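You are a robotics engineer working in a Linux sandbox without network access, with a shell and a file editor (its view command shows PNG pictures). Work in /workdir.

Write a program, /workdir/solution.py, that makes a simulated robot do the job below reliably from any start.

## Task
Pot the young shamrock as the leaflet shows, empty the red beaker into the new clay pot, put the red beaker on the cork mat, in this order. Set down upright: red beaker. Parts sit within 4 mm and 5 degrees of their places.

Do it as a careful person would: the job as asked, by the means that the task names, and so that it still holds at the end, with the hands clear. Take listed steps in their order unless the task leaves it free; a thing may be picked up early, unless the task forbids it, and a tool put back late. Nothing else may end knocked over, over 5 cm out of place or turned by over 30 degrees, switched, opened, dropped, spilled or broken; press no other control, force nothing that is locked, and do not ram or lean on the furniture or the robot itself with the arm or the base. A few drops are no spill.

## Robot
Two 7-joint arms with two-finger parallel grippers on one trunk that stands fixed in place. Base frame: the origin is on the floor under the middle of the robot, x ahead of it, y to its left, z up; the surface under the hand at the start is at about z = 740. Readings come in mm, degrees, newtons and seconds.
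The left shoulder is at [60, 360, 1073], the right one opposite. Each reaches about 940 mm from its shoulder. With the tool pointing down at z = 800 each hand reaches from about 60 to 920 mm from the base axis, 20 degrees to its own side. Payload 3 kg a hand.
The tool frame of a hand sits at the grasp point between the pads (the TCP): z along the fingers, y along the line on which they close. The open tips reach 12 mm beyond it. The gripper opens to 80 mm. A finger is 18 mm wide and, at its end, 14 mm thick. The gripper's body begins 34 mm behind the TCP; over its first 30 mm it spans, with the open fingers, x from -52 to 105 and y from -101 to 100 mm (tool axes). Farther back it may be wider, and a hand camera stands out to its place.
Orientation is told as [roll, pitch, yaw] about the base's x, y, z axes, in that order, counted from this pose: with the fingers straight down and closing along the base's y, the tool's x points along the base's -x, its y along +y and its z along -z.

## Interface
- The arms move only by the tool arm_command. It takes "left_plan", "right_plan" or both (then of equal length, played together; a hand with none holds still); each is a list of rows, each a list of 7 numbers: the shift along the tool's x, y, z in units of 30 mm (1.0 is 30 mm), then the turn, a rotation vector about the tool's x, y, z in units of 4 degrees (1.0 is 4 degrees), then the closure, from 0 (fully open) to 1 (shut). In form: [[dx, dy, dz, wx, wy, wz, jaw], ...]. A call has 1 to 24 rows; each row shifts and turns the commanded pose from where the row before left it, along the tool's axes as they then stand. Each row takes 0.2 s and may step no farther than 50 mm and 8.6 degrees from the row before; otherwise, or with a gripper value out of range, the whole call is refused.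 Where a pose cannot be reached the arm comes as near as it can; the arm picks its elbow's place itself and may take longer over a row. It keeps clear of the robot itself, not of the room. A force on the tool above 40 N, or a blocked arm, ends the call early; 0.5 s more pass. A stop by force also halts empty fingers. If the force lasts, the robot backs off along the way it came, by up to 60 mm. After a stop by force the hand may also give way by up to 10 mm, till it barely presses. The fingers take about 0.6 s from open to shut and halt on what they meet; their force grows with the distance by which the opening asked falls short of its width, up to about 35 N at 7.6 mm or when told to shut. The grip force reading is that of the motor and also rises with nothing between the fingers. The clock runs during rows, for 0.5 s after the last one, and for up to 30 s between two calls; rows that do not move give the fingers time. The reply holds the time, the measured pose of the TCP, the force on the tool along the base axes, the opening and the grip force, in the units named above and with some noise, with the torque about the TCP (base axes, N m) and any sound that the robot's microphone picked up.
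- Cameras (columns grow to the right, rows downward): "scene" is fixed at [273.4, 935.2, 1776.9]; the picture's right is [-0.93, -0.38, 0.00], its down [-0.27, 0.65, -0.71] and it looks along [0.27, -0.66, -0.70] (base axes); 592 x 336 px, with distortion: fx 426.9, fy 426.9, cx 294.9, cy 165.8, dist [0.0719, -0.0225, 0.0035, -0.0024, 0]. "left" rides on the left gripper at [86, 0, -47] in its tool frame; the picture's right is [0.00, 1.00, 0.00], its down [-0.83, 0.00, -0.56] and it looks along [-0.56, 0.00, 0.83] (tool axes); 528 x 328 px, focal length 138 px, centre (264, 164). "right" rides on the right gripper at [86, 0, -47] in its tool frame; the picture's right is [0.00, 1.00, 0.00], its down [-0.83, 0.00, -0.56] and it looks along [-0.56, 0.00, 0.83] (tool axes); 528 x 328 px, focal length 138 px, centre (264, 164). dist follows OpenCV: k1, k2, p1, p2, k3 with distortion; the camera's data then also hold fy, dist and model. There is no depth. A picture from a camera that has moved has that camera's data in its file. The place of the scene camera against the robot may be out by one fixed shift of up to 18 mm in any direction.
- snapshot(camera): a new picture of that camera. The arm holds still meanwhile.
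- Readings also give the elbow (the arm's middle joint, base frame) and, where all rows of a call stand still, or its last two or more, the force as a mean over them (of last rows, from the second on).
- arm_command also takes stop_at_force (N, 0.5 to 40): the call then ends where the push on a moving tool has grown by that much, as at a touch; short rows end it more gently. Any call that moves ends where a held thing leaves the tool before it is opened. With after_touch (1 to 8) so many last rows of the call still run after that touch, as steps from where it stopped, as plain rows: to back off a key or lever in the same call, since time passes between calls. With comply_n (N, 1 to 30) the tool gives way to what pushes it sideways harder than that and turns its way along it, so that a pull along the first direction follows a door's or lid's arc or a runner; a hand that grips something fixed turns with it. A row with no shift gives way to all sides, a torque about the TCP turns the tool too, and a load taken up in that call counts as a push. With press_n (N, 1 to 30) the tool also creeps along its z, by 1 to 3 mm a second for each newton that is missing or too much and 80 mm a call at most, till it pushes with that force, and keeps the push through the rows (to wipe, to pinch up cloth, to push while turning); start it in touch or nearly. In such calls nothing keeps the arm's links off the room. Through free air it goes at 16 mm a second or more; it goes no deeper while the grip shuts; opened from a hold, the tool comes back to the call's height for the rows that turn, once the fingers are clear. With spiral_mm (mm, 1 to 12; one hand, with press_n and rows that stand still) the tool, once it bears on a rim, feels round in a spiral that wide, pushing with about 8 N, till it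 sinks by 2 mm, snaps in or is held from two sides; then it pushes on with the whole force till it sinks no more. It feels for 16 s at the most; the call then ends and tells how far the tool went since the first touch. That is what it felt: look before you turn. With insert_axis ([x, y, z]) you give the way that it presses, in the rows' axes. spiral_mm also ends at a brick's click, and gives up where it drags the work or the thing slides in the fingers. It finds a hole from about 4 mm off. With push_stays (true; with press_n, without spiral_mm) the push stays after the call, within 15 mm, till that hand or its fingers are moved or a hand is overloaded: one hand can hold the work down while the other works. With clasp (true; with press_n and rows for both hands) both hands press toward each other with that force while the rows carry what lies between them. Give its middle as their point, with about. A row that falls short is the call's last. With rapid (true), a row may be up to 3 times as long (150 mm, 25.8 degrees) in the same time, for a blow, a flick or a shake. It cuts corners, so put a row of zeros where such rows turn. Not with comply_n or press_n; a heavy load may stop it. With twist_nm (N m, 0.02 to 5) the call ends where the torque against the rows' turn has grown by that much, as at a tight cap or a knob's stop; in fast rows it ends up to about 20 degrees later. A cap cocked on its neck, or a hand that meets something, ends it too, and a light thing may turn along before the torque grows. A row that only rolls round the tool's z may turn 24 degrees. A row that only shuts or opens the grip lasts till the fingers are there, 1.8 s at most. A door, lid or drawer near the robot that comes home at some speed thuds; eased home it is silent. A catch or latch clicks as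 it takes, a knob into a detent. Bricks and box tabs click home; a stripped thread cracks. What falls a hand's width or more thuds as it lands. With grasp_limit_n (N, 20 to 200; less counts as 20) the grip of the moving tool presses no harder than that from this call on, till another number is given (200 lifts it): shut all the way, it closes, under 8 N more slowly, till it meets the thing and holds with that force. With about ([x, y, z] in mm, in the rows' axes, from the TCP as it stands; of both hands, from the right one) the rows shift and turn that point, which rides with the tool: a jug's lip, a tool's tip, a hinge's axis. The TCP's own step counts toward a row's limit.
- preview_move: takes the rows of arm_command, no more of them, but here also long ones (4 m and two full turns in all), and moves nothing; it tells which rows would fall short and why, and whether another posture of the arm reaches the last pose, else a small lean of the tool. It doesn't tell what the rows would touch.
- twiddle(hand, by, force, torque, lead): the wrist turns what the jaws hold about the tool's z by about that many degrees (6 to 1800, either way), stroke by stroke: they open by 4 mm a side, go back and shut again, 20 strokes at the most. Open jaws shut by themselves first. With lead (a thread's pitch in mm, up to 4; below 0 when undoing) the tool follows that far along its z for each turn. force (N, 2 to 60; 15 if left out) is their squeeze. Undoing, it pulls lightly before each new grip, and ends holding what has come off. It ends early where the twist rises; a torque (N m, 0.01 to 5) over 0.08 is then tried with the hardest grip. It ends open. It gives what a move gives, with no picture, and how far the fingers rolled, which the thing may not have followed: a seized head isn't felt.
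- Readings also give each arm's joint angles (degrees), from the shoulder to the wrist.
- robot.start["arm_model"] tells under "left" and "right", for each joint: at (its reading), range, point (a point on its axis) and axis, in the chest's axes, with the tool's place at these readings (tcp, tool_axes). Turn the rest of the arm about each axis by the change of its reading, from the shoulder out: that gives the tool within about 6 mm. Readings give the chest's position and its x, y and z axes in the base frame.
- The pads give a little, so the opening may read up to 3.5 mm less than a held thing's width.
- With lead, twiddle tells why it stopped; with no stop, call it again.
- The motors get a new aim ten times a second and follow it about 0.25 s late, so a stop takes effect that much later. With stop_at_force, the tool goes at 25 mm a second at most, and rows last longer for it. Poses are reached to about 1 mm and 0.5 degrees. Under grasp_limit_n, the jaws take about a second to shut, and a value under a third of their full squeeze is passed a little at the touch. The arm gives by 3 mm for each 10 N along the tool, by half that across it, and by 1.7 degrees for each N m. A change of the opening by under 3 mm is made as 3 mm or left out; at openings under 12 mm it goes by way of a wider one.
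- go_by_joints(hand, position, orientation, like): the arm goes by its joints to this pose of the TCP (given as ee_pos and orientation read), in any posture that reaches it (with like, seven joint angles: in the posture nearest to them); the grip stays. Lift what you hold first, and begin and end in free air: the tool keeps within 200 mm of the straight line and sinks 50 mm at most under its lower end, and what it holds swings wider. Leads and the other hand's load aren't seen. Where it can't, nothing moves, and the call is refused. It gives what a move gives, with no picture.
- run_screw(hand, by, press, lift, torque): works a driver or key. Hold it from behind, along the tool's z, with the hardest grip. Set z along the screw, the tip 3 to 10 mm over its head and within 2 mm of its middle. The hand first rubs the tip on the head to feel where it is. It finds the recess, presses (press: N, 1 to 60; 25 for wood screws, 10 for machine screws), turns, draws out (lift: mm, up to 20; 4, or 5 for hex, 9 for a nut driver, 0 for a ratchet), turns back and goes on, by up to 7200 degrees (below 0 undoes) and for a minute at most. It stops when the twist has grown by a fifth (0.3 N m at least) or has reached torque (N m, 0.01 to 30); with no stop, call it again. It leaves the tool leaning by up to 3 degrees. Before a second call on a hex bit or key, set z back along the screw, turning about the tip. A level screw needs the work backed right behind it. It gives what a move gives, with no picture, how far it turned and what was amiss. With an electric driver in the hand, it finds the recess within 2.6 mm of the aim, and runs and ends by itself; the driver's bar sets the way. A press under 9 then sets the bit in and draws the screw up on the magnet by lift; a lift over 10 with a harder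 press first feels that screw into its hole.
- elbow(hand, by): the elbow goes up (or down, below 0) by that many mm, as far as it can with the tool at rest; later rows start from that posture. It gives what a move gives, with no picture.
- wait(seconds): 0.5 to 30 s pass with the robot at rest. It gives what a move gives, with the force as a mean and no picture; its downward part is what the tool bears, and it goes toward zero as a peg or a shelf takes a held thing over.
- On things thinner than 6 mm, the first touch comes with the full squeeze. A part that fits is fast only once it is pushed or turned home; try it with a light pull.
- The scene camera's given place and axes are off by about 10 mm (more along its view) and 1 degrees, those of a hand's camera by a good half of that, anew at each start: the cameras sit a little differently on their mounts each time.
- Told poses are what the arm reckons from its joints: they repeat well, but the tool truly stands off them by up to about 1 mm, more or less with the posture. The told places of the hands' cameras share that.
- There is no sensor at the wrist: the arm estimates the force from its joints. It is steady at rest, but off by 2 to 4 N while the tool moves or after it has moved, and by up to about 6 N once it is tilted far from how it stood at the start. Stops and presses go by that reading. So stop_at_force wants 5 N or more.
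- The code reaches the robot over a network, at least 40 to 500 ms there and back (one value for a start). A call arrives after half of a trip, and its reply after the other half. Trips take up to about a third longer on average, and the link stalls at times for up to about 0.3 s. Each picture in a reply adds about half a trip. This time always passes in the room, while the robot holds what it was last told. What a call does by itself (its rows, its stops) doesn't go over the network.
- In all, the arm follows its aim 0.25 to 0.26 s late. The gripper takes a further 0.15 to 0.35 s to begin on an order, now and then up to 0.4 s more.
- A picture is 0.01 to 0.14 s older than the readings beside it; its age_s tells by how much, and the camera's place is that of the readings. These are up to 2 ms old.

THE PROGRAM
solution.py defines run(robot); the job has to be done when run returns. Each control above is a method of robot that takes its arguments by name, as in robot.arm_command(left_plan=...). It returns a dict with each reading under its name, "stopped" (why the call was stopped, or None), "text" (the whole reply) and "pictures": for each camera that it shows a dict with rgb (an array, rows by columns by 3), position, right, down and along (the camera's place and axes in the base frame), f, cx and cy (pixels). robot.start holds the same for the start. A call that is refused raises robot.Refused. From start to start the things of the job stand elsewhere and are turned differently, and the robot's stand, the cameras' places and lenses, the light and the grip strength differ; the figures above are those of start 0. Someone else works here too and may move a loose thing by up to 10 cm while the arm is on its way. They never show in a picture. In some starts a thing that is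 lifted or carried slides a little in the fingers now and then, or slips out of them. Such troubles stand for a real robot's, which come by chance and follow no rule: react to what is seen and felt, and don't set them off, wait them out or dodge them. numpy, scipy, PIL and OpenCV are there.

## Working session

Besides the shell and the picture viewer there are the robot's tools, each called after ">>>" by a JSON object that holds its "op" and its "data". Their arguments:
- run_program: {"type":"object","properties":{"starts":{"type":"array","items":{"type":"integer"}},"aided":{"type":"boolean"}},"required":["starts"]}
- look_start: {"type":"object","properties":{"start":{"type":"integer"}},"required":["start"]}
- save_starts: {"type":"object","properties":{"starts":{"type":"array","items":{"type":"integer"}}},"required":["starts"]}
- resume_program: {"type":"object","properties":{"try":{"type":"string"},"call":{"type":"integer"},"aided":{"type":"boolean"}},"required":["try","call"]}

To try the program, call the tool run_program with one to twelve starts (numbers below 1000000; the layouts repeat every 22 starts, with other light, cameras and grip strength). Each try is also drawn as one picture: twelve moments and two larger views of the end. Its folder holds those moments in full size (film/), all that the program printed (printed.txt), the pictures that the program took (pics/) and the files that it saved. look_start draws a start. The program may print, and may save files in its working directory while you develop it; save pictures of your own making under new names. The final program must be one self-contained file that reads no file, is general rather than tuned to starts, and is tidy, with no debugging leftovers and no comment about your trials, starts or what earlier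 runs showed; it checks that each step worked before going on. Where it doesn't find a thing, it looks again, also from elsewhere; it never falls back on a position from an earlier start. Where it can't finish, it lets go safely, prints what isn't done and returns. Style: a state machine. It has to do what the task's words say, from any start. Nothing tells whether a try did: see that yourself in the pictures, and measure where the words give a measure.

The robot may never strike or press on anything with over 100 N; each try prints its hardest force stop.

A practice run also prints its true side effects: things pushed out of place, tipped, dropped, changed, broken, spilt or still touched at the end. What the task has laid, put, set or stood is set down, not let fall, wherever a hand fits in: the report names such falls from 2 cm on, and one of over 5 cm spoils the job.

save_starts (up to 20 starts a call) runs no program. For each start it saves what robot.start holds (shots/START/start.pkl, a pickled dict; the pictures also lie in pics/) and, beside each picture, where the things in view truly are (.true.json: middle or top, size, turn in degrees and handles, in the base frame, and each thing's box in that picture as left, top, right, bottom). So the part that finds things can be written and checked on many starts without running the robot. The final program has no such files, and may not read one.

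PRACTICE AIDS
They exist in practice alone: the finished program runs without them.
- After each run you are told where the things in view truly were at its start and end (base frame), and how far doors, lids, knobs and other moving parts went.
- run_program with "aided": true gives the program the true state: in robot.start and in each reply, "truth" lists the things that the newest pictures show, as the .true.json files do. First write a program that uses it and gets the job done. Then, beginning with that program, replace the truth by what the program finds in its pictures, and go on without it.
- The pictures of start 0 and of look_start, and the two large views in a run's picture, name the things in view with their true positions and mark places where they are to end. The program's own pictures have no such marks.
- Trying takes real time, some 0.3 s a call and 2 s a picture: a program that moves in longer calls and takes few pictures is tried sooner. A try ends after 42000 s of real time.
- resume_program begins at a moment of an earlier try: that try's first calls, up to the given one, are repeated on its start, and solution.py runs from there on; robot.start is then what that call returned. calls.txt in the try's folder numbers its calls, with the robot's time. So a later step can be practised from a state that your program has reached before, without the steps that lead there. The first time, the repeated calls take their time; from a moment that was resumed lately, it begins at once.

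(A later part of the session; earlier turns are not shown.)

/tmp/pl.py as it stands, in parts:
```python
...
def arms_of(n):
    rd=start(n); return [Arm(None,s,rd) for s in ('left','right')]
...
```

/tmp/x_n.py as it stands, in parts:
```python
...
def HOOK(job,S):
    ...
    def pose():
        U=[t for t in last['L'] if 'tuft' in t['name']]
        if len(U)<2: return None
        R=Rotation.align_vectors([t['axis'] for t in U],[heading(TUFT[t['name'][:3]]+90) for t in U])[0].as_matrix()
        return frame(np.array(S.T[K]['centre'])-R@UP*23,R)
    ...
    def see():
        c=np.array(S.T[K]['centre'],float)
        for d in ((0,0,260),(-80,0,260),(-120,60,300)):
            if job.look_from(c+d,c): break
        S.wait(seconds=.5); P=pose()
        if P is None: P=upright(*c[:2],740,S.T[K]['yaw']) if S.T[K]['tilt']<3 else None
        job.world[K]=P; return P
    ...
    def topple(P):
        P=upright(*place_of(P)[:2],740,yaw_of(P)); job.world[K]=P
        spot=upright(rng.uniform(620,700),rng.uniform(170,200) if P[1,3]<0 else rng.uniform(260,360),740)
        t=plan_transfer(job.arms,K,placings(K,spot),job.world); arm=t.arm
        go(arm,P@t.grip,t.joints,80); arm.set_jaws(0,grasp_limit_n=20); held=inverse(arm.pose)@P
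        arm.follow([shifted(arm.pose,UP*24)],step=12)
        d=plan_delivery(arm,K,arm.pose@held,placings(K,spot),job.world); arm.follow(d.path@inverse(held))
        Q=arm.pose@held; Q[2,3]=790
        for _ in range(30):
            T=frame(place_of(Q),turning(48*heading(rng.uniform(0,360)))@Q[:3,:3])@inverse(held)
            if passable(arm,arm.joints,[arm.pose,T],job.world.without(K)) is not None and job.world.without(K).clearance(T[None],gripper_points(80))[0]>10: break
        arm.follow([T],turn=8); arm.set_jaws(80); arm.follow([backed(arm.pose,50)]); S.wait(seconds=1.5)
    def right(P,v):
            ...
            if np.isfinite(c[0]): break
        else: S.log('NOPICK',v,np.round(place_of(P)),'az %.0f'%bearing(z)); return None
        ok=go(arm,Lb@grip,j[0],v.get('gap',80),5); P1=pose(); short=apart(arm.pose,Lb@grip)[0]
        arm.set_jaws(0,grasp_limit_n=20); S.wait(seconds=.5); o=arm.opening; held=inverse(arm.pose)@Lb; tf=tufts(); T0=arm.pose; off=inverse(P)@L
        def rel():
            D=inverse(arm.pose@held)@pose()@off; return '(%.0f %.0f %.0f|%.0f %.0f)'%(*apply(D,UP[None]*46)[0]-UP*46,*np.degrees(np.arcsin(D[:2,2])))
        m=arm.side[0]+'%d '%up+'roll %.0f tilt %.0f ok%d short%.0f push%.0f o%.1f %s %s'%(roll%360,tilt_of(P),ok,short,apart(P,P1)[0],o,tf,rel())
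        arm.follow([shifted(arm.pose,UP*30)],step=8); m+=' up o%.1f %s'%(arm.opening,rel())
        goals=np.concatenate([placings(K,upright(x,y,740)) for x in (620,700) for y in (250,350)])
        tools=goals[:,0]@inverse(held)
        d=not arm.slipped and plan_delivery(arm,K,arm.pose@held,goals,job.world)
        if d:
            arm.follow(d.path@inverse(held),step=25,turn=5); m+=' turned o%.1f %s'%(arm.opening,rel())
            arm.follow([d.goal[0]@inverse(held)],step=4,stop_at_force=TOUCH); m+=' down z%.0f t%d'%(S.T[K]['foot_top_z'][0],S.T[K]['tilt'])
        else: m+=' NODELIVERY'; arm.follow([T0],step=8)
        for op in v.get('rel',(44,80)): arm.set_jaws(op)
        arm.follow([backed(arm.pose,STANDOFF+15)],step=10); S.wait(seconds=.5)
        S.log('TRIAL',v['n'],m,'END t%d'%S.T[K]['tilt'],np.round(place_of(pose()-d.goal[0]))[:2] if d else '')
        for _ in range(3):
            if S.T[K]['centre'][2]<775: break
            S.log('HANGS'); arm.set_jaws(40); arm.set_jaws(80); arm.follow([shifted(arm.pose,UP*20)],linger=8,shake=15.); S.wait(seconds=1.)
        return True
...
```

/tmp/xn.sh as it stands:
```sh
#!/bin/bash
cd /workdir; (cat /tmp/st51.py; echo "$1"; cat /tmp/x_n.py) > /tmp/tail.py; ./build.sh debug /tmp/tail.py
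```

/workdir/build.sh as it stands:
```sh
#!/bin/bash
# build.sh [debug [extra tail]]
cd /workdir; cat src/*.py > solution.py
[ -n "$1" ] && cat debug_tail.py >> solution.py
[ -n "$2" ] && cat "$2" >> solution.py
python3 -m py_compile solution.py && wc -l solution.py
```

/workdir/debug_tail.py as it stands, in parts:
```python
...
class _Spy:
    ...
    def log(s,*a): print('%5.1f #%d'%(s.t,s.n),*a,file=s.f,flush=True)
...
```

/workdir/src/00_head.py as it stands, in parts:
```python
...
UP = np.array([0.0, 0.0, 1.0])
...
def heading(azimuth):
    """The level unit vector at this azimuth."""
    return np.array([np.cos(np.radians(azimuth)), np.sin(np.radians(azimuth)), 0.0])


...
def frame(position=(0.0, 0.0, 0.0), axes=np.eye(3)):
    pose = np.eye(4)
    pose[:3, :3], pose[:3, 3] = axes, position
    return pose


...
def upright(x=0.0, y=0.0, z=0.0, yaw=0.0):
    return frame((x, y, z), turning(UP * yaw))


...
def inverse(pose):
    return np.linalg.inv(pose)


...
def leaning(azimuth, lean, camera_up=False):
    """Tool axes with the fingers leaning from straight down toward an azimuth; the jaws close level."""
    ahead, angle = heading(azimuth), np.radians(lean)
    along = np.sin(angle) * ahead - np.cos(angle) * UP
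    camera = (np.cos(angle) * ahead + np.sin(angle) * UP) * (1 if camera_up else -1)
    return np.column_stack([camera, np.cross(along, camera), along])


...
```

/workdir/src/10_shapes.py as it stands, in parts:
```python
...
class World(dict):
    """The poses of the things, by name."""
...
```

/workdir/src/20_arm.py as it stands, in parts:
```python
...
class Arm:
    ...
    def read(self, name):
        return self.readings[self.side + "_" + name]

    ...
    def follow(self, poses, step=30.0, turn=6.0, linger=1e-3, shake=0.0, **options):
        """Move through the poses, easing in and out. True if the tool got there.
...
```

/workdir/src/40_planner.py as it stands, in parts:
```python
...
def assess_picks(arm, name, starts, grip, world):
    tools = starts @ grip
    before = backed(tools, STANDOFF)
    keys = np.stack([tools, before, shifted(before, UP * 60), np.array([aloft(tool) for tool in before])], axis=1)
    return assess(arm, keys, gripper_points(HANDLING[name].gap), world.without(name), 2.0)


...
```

```bash
cd /workdir && cut -c1-260 $(ls -d runs/*/ | tail -1)log.txt | head -40
```

```text
 75.2 #57 TRIAL l45 r18 h105 s-10 l0 roll 64 tilt 79 ok1 short0 push0 o20.8 sec-17 fir-13 fou-20 fif-13 thi-1 (9 -1 -11|-6 4) up o20.7 (7 21 -3|-1 -13) turned o2.4 (8 -6 -40|-2 -18) down z740 t0 END t0 [1. 0.]
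116.8 #84 TRIAL l30 r18 h99 s0 l0 roll 292 tilt 80 ok1 short1 push0 o39.0 fif-9 fou-32 fir-18 sec-16 thi-2 (-2 -5 -8|0 -0) up o38.7 (-2 -3 -8|0 -0) turned o38.5 (-3 -3 -9|1 -1) down z740 t1 END t0 [-5. -1.]
151.7 #112 TRIAL l60 r8 h105 s-10 l0 roll 292 tilt 80 ok1 short1 push1 o40.6 thi-14 fou-4 sec-24 fif-5 fir-8 (2 -2 -14|4 2) up o28.9 (13 14 -20|-10 -3) NODELIVERY END t81 
177.6 #127 TRIAL l45 r13 h105 s0 l0 roll 292 tilt 81 ok1 short1 push0 o28.3 fou-14 fif-4 sec-23 thi-11 fir-8 (10 -3 -19|-7 0) up o27.8 (12 2 -18|-9 -4) turned o27.3 (14 6 -20|-12 8) down z738 t12 END t0 [-18.   4.]
260.2 #180 TRIAL l60 r8 h105 s-10 l0 roll 64 tilt 79 ok1 short3 push4 o42.1 fou-25 sec-10 fif-12 fir-3 thi-7 (-1 0 -12|5 3) up o41.7 (2 21 -8|2 -15) turned o27.0 (21 51 10|-15 -41) down z738 t40 END t72 [-55. -47.]
275.7 #193 TRIAL l60 r18 h105 s-10 l0 roll 153 tilt 72 ok1 short1 push0 o33.8 thi-4 sec-17 fou-7 fir-23 fif-9 (-3 0 -8|1 5) up o15.9 (-20 23 -18|24 -1) NODELIVERY END t78 
277.6 #196 NOPICK {'lean': 45, 'r': 18, 'h': 99, 'skew': -10, 'n': 'l45 r18 h99 s-10'} [604. 268. 763.] az -8
277.6 #196 NOPICK {'lean': 30, 'r': 18, 'h': 99, 'skew': -10, 'n': 'l30 r18 h99 s-10'} [604. 268. 763.] az -8
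277.6 #196 NOPICK {'lean': 30, 'r': 18, 'h': 99, 'skew': -10, 'n': 'l30 r18 h99 s-10'} [604. 268. 763.] az -8
299.7 #208 TRIAL l60 r8 h99 s-10 l0 roll 214 tilt 78 ok1 short1 push1 o37.2 thi-16 fou-21 sec-12 fif-16 fir-16 (-8 -4 -17|8 -1) up o29.7 (-18 11 -19|18 -12) turned o29.5 (-19 11 -19|18 -12) down z738 t22 END t0 [ 20. -29.]
370.4 #256 TRIAL l60 r8 h99 s-10 l0 roll 153 tilt 72 ok1 short1 push0 o36.1 thi-12 sec-23 fou-11 fir-19 fif-7 (-4 -4 -16|0 3) up o36.0 (1 17 -15|-5 -17) turned o36.0 (3 24 -12|-7 -23) down z733 t25 END t0 [-24. -37.]
445.6 #304 TRIAL l45 r13 h99 s-10 l0 roll 7 tilt 77 ok1 short1 push0 o34.0 fif-31 fir-9 sec-14 fou-21 thi-7 (-4 -2 -12|5 2) up o34.0 (-4 -1 -12|5 2) turned o34.0 (-4 -2 -13|5 1) down z739 t5 END t0 [8. 3.]
518.2 #357 TRIAL l45 r13 h105 s0 l0 roll 65 tilt 79 ok1 short1 push0 o27.4 sec-12 fir-18 thi-9 fou-18 fif-15 (7 -0 -11|-8 2) up o26.7 (12 20 -6|-10 -15) turned o9.6 (6 69 14|-33 11) down z727 t79 END t79 [-33.  -6.]
521.5 #360 NOPICK {'lean': 30, 'r': 8, 'h': 99, 'skew': 0, 'n': 'l30 r8 h99 s0'} [587. 244. 764.] az -79
535.9 #370 TRIAL l60 r8 h99 s0 l0 roll 64 tilt 79 ok1 short2 push1 o44.4 sec-1 fir-18 thi-20 fou-27 fif-26 (2 -2 -8|-5 13) up o27.1 (14 12 -20|-17 -1) NODELIVERY END t80 
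559.1 #384 TRIAL l60 r18 h105 s-10 l0 roll 64 tilt 80 ok1 short1 push0 o23.4 sec-14 fir-19 fif-15 fou-18 thi-1 (9 -2 -7|-9 2) up o17.6 (7 3 -7|-7 -1) turned o16.9 (7 2 -7|-7 -0) down z738 t7 END t0 [-23. -14.]
609.8 #417 TRIAL l45 r18 h99 s0 r0 roll 2 tilt 78 ok1 short1 push0 o32.7 fir4 fif-32 sec-12 fou-22 thi-19 (-8 -2 -8|1 9) up o29.2 (-12 14 -4|-5 1) NODELIVERY END t80 
628.4 #430 TRIAL l60 r13 h105 s0 r0 roll 358 tilt 80 ok1 short1 push0 o30.3 sec-14 thi-14 fir-12 fou-19 fif-15 (21 -3 -15|-24 -2) up o30.0 (19 17 -11|-23 -19) NODELIVERY END t79 
631.3 #432 END todo [] [] sauc (-1.3,-1.0) z746 tilt0 pot (-1.3,-1.0) z752 tilt0 drai (-2.2,-2.0) z759 tilt0 coir (-1.3,-1.0) z771 tilt0 sham (-310.6,-154.4) z734 tilt79 labe (164.5,-51.7) z747 tilt0 beak (334.8,-36.5) z740 tilt0
```

```bash
cd /workdir && cp /tmp/x_n.py /tmp/x_n_full.py && python3 - <<'E'
s=open('/tmp/x_n.py').read()
s=s.replace("""        Q=arm.pose@held; Q[2,3]=790
""","""        drop(arm,held)
    def drop(arm,held):
        Q=arm.pose@held; Q[2,3]=790
""")
s=s.replace("for x in (620,700) for y in (250,350)])","for x in (660,) for y in (300,)])")
s=s.replace("""            arm.follow([d.goal[0]@inverse(held)],step=4""","""            if FAST and not arm.slipped and S.T[K]['centre'][2]>772:
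                arm.follow([arm.pose],linger=8,shake=3.); S.log('TRIAL',v['n'],m,'shaken o%.1f %s'%(arm.opening,rel()),'HELD' if not arm.slipped else 'LOST')
                drop(arm,inverse(arm.pose)@pose()); return True
            arm.follow([d.goal[0]@inverse(held)],step=4""")
s=s.replace("            P=see()\n","            P=pose() if 'L' in last and len([t for t in last['L'] if 'tuft' in t['name']])>3 else see(); job.world[K]=P\n")
open('/tmp/x_n.py','w').write(s)
E
/tmp/xn.sh 'FAST=1;SEED=3;N=26;VARS=lambda g:dict(lean=g.choice([30,45,60]),r=g.choice([10,17,24]),h=g.choice([82,88,94]),skew=g.choice([0,-12]))'
```

```text
2053 solution.py
```

>>> {"op": "resume_program", "data": {"try": "156_start1051", "call": 118, "aided": true}}

```text
start 1051: the program ran to its end; ended at 576 s after 144 calls; force stops 0; side effects: none; picture: runs/160_start1051/film.png
truly, at the start (base frame, mm): wooden pot stand middle [769.0, -23.0, 750.0], turned -91.0 degrees; yellow name label middle [627.0, -185.0, 769.0], turned -111.0 degrees; glazed saucer middle [648.0, 228.0, 753.0], turned -1.0 degrees; new clay pot middle [867.0, 312.0, 783.0], turned 82.0 degrees; drainage disc middle [642.0, 467.0, 746.0], turned -122.0 degrees; coir disc middle [774.0, 154.0, 747.0], turned -65.0 degrees; young shamrock middle [823.0, -156.0, 763.0], turned -2.0 degrees; red beaker middle [572.0, -20.0, 810.0], turned -14.0 degrees; cork mat top [729.0, -318.0, 745.0], turned 124.0 degrees; third young leaf tuft middle [799.0, -148.0, 838.0], turned to 0.0 degrees (shut -45.0, open 60.0); fourth young leaf tuft middle [807.0, -177.0, 836.0], turned to 0.0 degrees (shut -45.0, open 60.0); second young leaf tuft middle [824.0, -128.0, 834.0], turned to 0.0 degrees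 (shut -45.0, open 60.0); fifth young leaf tuft middle [838.0, -179.0, 834.0], turned to 0.0 degrees (shut -45.0, open 60.0); first young leaf tuft middle [852.0, -149.0, 830.0], turned to 0.0 degrees (shut -45.0, open 60.0); little label block middle [627.0, -185.0, 750.0], turned -111.0 degrees; cork mat middle [729.0, -318.0, 743.0], turned 124.0 degrees
truly, at the end (base frame, mm): wooden pot stand middle [769.0, -23.0, 750.0], turned -91.0 degrees; yellow name label middle [627.0, -185.0, 769.0], turned -111.0 degrees; glazed saucer middle [784.0, -22.0, 759.0], turned -33.0 degrees; new clay pot middle [784.0, -22.0, 795.0], turned 68.0 degrees; drainage disc middle [783.0, -21.0, 765.0], turned -164.0 degrees; coir disc middle [784.0, -22.0, 777.0], turned -67.0 degrees; young shamrock middle [623.0, 303.0, 768.0], turned -47.0 degrees; red beaker middle [572.0, -20.0, 810.0], turned -14.0 degrees; cork mat top [729.0, -318.0, 745.0], turned 124.0 degrees; first young leaf tuft middle [569.0, 330.0, 809.0], turned to -2.7 degrees (shut -45.0, open 60.0); second young leaf tuft middle [568.0, 354.0, 786.0], turned to -1.0 degrees (shut -45.0, open 60.0); fifth young leaf tuft middle [552.0, 308.0, 796.0], turned to -2.3 degrees (shut -45.0, open 60.0); third young leaf tuft middle [552.0, 340.0, 766.0], turned to -5.7 degrees (shut -45.0, open 60.0); fourth young leaf tuft middle [547.0, 317.0, 771.0], turned to -7.4 degrees (shut -45.0, open 60.0)
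truly, parts that move: third young leaf tuft turns from -45 (shut) to 60 (open) degrees: 0 at the start, -30 to 1.4 on the way, -5.7 at the end; fourth young leaf tuft turns from -45 (shut) to 60 (open) degrees: 0 at the start, -23.3 to 1.2 on the way, -7.4 at the end; second young leaf tuft turns from -45 (shut) to 60 (open) degrees: 0 at the start, -22.7 to 0 on the way, -1 at the end; fifth young leaf tuft turns from -45 (shut) to 60 (open) degrees: 0 at the start, -41.8 to 0.2 on the way, -2.3 at the end; first young leaf tuft turns from -45 (shut) to 60 (open) degrees: 0 at the start, -30.2 to 20 on the way, -2.7 at the end
```

```bash
cd /workdir && cat > /tmp/ln.sh <<'E'
#!/bin/bash
grep -v "NOPICK\|END todo" $(ls -d /workdir/runs/*/ | tail -${1:-1} | head -1)log.txt | sed -E 's/ (fir|sec|thi|fou|fif)-?[0-9]+//g; s/ #[0-9]+ TRIAL//; s/ tilt [0-9]+//; s/ok1 //' | cut -c1-220
E
chmod +x /tmp/ln.sh; /tmp/ln.sh
```

```text
 58.2 l45 r24 h82 s0 l0 roll 7 short1 push3 o32.5 (-4 -4 -18|1 -1) up o32.4 (-4 -4 -18|1 -1) turned o31.6 (-4 -4 -18|0 -2) shaken o31.6 (-4 -4 -18|0 -2) HELD
102.5 l60 r17 h94 s0 r0 roll 6 short1 push0 o32.5 (-6 0 -9|1 4) up o28.6 (-12 14 -4|-2 -8) NODELIVERY END t81 
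123.5 l60 r10 h88 s0 l0 roll 354 short0 push3 o46.4 (-4 -2 -15|8 0) up o33.4 (2 15 -17|-3 -6) turned o33.4 (1 15 -17|-3 -7) shaken o33.4 (2 15 -17|-3 -7) HELD
178.9 l45 r10 h88 s-12 l0 roll 64 ok0 short12 push2 o36.8 (0 -1 -13|4 1) up o36.6 (1 -0 -13|3 1) turned o36.4 (-1 -5 -13|5 4) shaken o35.9 (-1 -10 -14|8 7) HELD
202.3 l60 r17 h94 s-12 l0 roll 6 short1 push0 o37.2 (-2 -6 -9|3 6) up o36.9 (-1 -6 -9|3 6) turned o36.4 (-2 -10 -9|4 10) shaken o32.5 (-6 -9 -9|4 17) HELD
222.5 l60 r24 h94 s0 l0 roll 6 short0 push0 o27.8 (2 -2 -11|-11 0) up o27.6 (3 -2 -11|-11 -0) turned o27.8 (3 -2 -11|-11 -0) shaken o27.8 (2 -2 -10|-11 -0) HELD
249.2 l60 r17 h94 s0 l0 roll 64 short0 push0 o35.7 (-9 -1 -11|10 5) up o34.4 (-8 -2 -11|10 5) turned o33.0 (-9 -4 -11|12 7) shaken o33.0 (-10 -4 -11|12 7) HELD
```

```bash
cd /workdir && grep NOPICK runs/160_start1051/log.txt | tail -3; cat /tmp/pl.py | head -40
```

```text
254.3 #142 NOPICK {'lean': 30, 'r': 10, 'h': 94, 'skew': 0, 'n': 'l30 r10 h94 s0'} [644. 295. 763.] az 158
254.3 #142 NOPICK {'lean': 45, 'r': 10, 'h': 88, 'skew': 0, 'n': 'l45 r10 h88 s0'} [644. 295. 763.] az 158
254.3 #142 NOPICK {'lean': 45, 'r': 24, 'h': 82, 'skew': -12, 'n': 'l45 r24 h82 s-12'} [644. 295. 763.] az 158
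import glob,sys,time,os; sys.path.insert(0,'/workdir')
for m in sorted(glob.glob('/workdir/src/*.py')): exec(open(m).read())
from tools import *
tilt_of=lambda p:np.degrees(np.arccos(np.clip(p[2,2],-1,1)))
KEY={'drain':'drainage disc','coir':'coir disc','plant':'shamrock'}
def layout(n):
    W=World()
    for k,t in truth(n).items():
        if k in NAMES:
            k=KEY.get(NAMES[k],NAMES[k]); P=upright(t['centre'][0],t['centre'][1],t['foot_top_z'][0],t['yaw'])
            W[k]=P@frame((0,-96.5,0)) if k=='leaflet' else P
    W['block']=shifted(W['label'],-7*UP)
    return W
import pickle
for f in surveys():
    n=int(f.split('start')[1].split('/')[0])%22
EXTRA={}
if os.path.exists('/workdir/tmp/extra.pkl'): EXTRA=pickle.load(open('/workdir/tmp/extra.pkl','rb'))
else:
    for f in surveys():
        n=int(f.split('start')[1].split('/')[0])%22; T=true_of(pickle.load(open(f,'rb')))
        EXTRA[n]={k:T[k] for k in ('mat','leaflet') if k in T}
    pickle.dump(EXTRA,open('/workdir/tmp/extra.pkl','wb'))
def full(n):
    W=layout(n)
    for k,t in EXTRA.get(n,{}).items():
        P=upright(t['centre'][0],t['centre'][1],740,t['yaw']); W[k]=P@frame((0,-96.5,0)) if k=='leaflet' else P
    W.setdefault('leaflet',upright(max(925,max(p[0,3]+SHAPES[k].radius*.8 for k,p in W.items() if abs(p[1,3])<250)+20),0,740,-90))
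    if 'mat' not in W:
        for y in range(-380,-600,-10):
            if W.distance(np.array([[620,y,750.]]),200,table=False)[0]>90: break
        W['mat']=upright(620,y,740,0)
    return W
def arms_of(n):
    rd=start(n); return [Arm(None,s,rd) for s in ('left','right')]
def ground_of(W): return cv2.convexHull(np.vstack([apply(p,SHAPES[k].skin) for k,p in W.items()])[:,:2].astype(np.float32))
```

```bash
cd /workdir && cat > /tmp/rn.py <<'E'
exec(open('/tmp/pl.py').read())
arms=arms_of(0); K='shamrock'
def lying(x,y,az,tilt=79):
    z=np.sin(np.radians(tilt))*heading(az)+np.cos(np.radians(tilt))*UP; X=heading(az+90)
    L=frame(np.array([x,y,768.])-z*23,np.column_stack([X,np.cross(z,X),z]))
    return L if L[2,1]<0 else L@upright(yaw=180)
if __name__=='__main__':
  for x,y in ((644,295),(640,-150),(800,-150),(880,-250),(860,100)):
    print(x,y)
    for lean,up in product((30,45,60,75,90),(False,True)):
        grip=frame((0,-20,90),leaning(90,lean,up)); L=np.array([lying(x,y,az) for az in range(0,360,15)])
        c=np.min([assess_picks(a,K,L,grip,World())[0] for a in arms],axis=0)
        print(lean,int(up),''.join('.' if not np.isfinite(v) else str(min(9,int(v))) for v in c))
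E
python3 /tmp/rn.py
```

```text
644 295
30 0 ....0000112.111100002...
30 1 ....1111223.24...323....
45 0 ..10000111..1121100001..
45 1 ..10000111..113..11.....
60 0 000000111....11111000000
60 1 100000111....111111...21
75 0 00011111...3221111110000
75 1 1111111111222211112...21
90 0 1111111...41111111111111
90 1 21111111111111111111...2
640 -150
30 0 ....111000111112110001..
30 1 ....2122.....4.2211112..
45 0 ....1100011211121110001.
45 1 ....1111...411141110001.
60 0 1110000011111111.1110000
60 1 111211112121111131100000
75 0 00000001111111114.111100
75 1 111111111111111111111100
90 0 111111111111111111111111
90 1 111111111110000000111111
800 -150
30 0 .......1101112.1111.....
30 1 .......23..633.2212.....
45 0 ........11121...111.....
45 1 .......111121..2111.....
60 0 .......11111234..111....
60 1 .......2111123211111....
75 0 .......11111111...11....
75 1 .......1111111111111....
90 0 222111111111111...211111
90 1 222...111111111111111111
880 -250
30 0 ........1112..3111......
30 1 ........32....3222......
45 0 ........1113...311......
45 1 ........1113..3111......
60 0 ........111111..31......
60 1 ........1111111111......
75 0 .........11111..........
75 1 .........11111111.......
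90 0 ........................
90 1 ........................
860 100
30 0 .......112..21112.......
30 1 .......222..3.333.......
45 0 .......12...2111........
45 1 .......111..21112.......
60 0 .......2..211111........
60 1 .......111111112........
75 0 ..........11112.........
75 1 ........1111112.........
90 0 ........................
90 1 ........................
```

```bash
cd /workdir && /tmp/xn.sh 'FAST=1;SEED=4;N=24;VARS=lambda g:dict(lean=g.choice([45,60,75,75,90,90]),r=g.choice([18,25]),h=g.choice([76,83,90]),skew=g.choice([0,-12]))'
```

```text
2053 solution.py
```

>>> {"op": "resume_program", "data": {"try": "156_start1051", "call": 118, "aided": true}}

```text
start 1051: the program ran to its end; ended at 1073 s after 361 calls; force stops 0; side effects: none; picture: runs/161_start1051/film.png
truly, at the start (base frame, mm): wooden pot stand middle [769.0, -23.0, 750.0], turned -91.0 degrees; yellow name label middle [627.0, -185.0, 769.0], turned -111.0 degrees; glazed saucer middle [648.0, 228.0, 753.0], turned -1.0 degrees; new clay pot middle [867.0, 312.0, 783.0], turned 82.0 degrees; drainage disc middle [642.0, 467.0, 746.0], turned -122.0 degrees; coir disc middle [774.0, 154.0, 747.0], turned -65.0 degrees; young shamrock middle [823.0, -156.0, 763.0], turned -2.0 degrees; red beaker middle [572.0, -20.0, 810.0], turned -14.0 degrees; cork mat top [729.0, -318.0, 745.0], turned 124.0 degrees; third young leaf tuft middle [799.0, -148.0, 838.0], turned to 0.0 degrees (shut -45.0, open 60.0); fourth young leaf tuft middle [807.0, -177.0, 836.0], turned to 0.0 degrees (shut -45.0, open 60.0); second young leaf tuft middle [824.0, -128.0, 834.0], turned to 0.0 degrees (shut -45.0, open 60.0); fifth young leaf tuft middle [838.0, -179.0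, 834.0], turned to 0.0 degrees (shut -45.0, open 60.0); first young leaf tuft middle [852.0, -149.0, 830.0], turned to 0.0 degrees (shut -45.0, open 60.0); little label block middle [627.0, -185.0, 750.0], turned -111.0 degrees; cork mat middle [729.0, -318.0, 743.0], turned 124.0 degrees
truly, at the end (base frame, mm): wooden pot stand middle [769.0, -23.0, 750.0], turned -91.0 degrees; yellow name label middle [627.0, -185.0, 769.0], turned -111.0 degrees; glazed saucer middle [784.0, -22.0, 759.0], turned -33.0 degrees; new clay pot middle [784.0, -22.0, 795.0], turned 68.0 degrees; drainage disc middle [783.0, -21.0, 765.0], turned -164.0 degrees; coir disc middle [784.0, -22.0, 777.0], turned -67.0 degrees; young shamrock middle [640.0, 264.0, 767.0], turned 147.0 degrees; red beaker middle [572.0, -20.0, 810.0], turned -14.0 degrees; cork mat top [729.0, -318.0, 745.0], turned 124.0 degrees
truly, parts that move: third young leaf tuft turns from -45 (shut) to 60 (open) degrees: 0 at the start, -21.4 to 1.7 on the way, -0.2 at the end; fourth young leaf tuft turns from -45 (shut) to 60 (open) degrees: 0 at the start, -33.9 to 1.2 on the way, -2.3 at the end; second young leaf tuft turns from -45 (shut) to 60 (open) degrees: 0 at the start, -45 to 1 on the way, -19.4 at the end; fifth young leaf tuft turns from -45 (shut) to 60 (open) degrees: 0 at the start, -36.8 to 1.1 on the way, -3.5 at the end; first young leaf tuft turns from -45 (shut) to 60 (open) degrees: 0 at the start, -43.6 to 0.8 on the way, -1.3 at the end
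```

```bash
/tmp/ln.sh
```

```text
 42.9 l75 r18 h76 s-12 l0 roll 153 short1 push11 o35.4 (4 1 -14|2 9) up o31.6 (3 7 -14|10 8) turned o31.5 (4 6 -14|10 8) shaken o31.5 (4 6 -14|10 8) HELD
 65.7 l75 r25 h76 s0 l0 roll 153 short0 push5 o40.2 (-7 -4 -20|7 4) up o40.2 (-6 -0 -19|7 -0) turned o40.0 (-7 1 -19|7 -1) shaken o40.0 (-6 1 -19|7 -1) HELD
 86.0 l45 r25 h90 s-12 l0 roll 152 short1 push5 o39.3 (2 -5 -16|1 -1) up o38.9 (2 -6 -16|1 -1) turned o38.9 (3 -6 -16|1 -1) shaken o38.9 (2 -6 -16|1 -1) HELD
107.9 l90 r25 h76 s-12 l0 roll 153 short1 push5 o33.4 (-3 1 -13|10 8) up o33.4 (-3 1 -13|10 8) NODELIVERY END t75 
124.7 l75 r25 h90 s-12 l0 roll 161 short1 push3 o34.0 (8 -5 -17|-9 -1) up o34.0 (7 -4 -17|-9 -1) turned o34.0 (7 -4 -16|-9 -1) shaken o34.0 (7 -4 -16|-9 -1) HELD
162.3 l75 r25 h90 s-12 r0 roll 64 short1 push0 o0.0 (-5 -3 -25|12 1) up o0.0 (-4 25 -30|13 1) NODELIVERY END t80 
182.6 l90 r25 h83 s0 l1 roll 63 short1 push0 o46.9 (0 -4 -16|-11 -2) up o46.8 (0 -4 -16|-11 -2) turned o46.8 (-1 -4 -16|-11 -2) shaken o46.8 (-0 -3 -16|-11 -2) HELD
205.2 l90 r18 h83 s0 l0 roll 64 short1 push0 o61.6 (-1 -1 -8|-6 2) up o58.3 (-2 1 -9|-6 1) NODELIVERY END t79 
224.3 l60 r18 h83 s0 l0 roll 65 short0 push0 o69.0 (0 -1 -3|-2 -1) up o68.8 (0 -1 -2|-2 -1) turned o68.2 (-0 -1 -4|-2 -2) shaken o68.2 (1 -0 -3|-2 -2) HELD
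242.2 l75 r25 h76 s-12 l0 roll 64 short1 push2 o43.0 (6 -3 -15|10 0) up o42.8 (7 -2 -14|10 0) turned o42.8 (6 -2 -15|10 0) shaken o42.6 (6 -2 -15|10 0) HELD
263.8 l90 r18 h83 s0 l0 roll 64 short2 push0 o57.4 (-2 -1 -9|-7 2) up o57.1 (-2 -1 -9|-7 2) NODELIVERY END t79 
278.4 l75 r25 h90 s0 l0 roll 64 short1 push0 o47.5 (-6 -4 -9|-6 -0) up o47.5 (-6 -4 -9|-6 -1) turned o47.2 (-6 -4 -10|-6 -0) shaken o47.2 (-6 -5 -10|-6 -0) HELD
298.5 l75 r25 h90 s0 l0 roll 6 short1 push0 o26.8 (8 -3 -14|-16 -1) up o26.2 (8 -3 -13|-17 -1) turned o25.6 (10 -2 -14|-18 -1) shaken o25.6 (10 -3 -15|-18 -1) HELD
319.0 l45 r18 h76 s0 l0 roll 292 short1 push6 o55.8 (11 -5 -20|-16 5) up o55.8 (11 -4 -20|-16 5) turned o49.2 (10 -6 -22|-18 10) shaken o49.0 (10 -6 -22|-18 10) HELD
350.4 l90 r25 h83 s0 l0 roll 63 short1 push0 o46.9 (-3 -4 -12|-10 -3) up o46.9 (-3 -4 -12|-9 -2) NODELIVERY END t79 
364.6 l75 r25 h76 s0 l0 roll 64 short1 push5 o23.4 (31 -3 -8|-41 -5) up o23.2 (32 -3 -7|-41 -5) turned o22.3 (32 -6 -7|-43 -2) shaken o22.3 (32 -6 -8|-43 -2) HELD
383.1 l75 r25 h76 s0 l0 roll 4 short0 push2 o44.2 (2 -2 -19|-19 2) up o44.2 (2 -2 -19|-19 2) turned o44.2 (2 -2 -19|-19 3) shaken o44.2 (2 -2 -19|-19 3) HELD
399.9 l75 r18 h90 s-12 l0 roll 4 short1 push0 o37.9 (-4 -2 -13|8 2) up o35.7 (-5 -0 -12|8 1) turned o35.5 (-4 0 -13|8 1) shaken o35.5 (-5 0 -12|8 1) HELD
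416.4 l75 r18 h83 s0 l0 roll 292 short0 push2 o54.8 (4 -2 -13|-7 1) up o54.4 (3 -2 -13|-7 1) turned o54.1 (4 -2 -14|-7 1) shaken o54.1 (4 -2 -14|-7 1) HELD
476.7 l60 r25 h90 s-12 l0 roll 292 short1 push7 o45.3 (-1 -8 -15|3 -0) up o45.3 (-0 -8 -14|4 -1) turned o27.9 (-16 3 -35|2 -2) down z740 t1 END t0 [ 28. -18.]
520.3 l75 r25 h76 s0 l0 roll 292 short1 push3 o47.2 (3 -2 -17|-14 2) up o47.1 (3 -2 -17|-14 2) turned o47.2 (2 -2 -17|-14 1) shaken o47.1 (3 -2 -17|-14 1) HELD
537.4 l90 r18 h76 s-12 l0 roll 292 short1 push9 o56.2 (3 -4 -19|-2 -0) up o55.4 (4 -4 -19|-2 -0) NODELIVERY END t81 
552.5 l75 r18 h76 s-12 l0 roll 292 short1 push4 o61.8 (4 -2 -14|-11 -1) up o61.6 (5 -3 -13|-11 -1) turned o61.0 (6 -1 -14|-12 -2) shaken o60.8 (5 -1 -13|-12 -2) HELD
573.9 l75 r25 h76 s0 l0 roll 292 short1 push1 o47.4 (-1 -1 -11|-7 2) up o47.4 (-2 -1 -10|-8 2) turned o47.4 (-1 1 -11|-7 2) shaken o47.4 (-1 0 -11|-8 2) HELD
```

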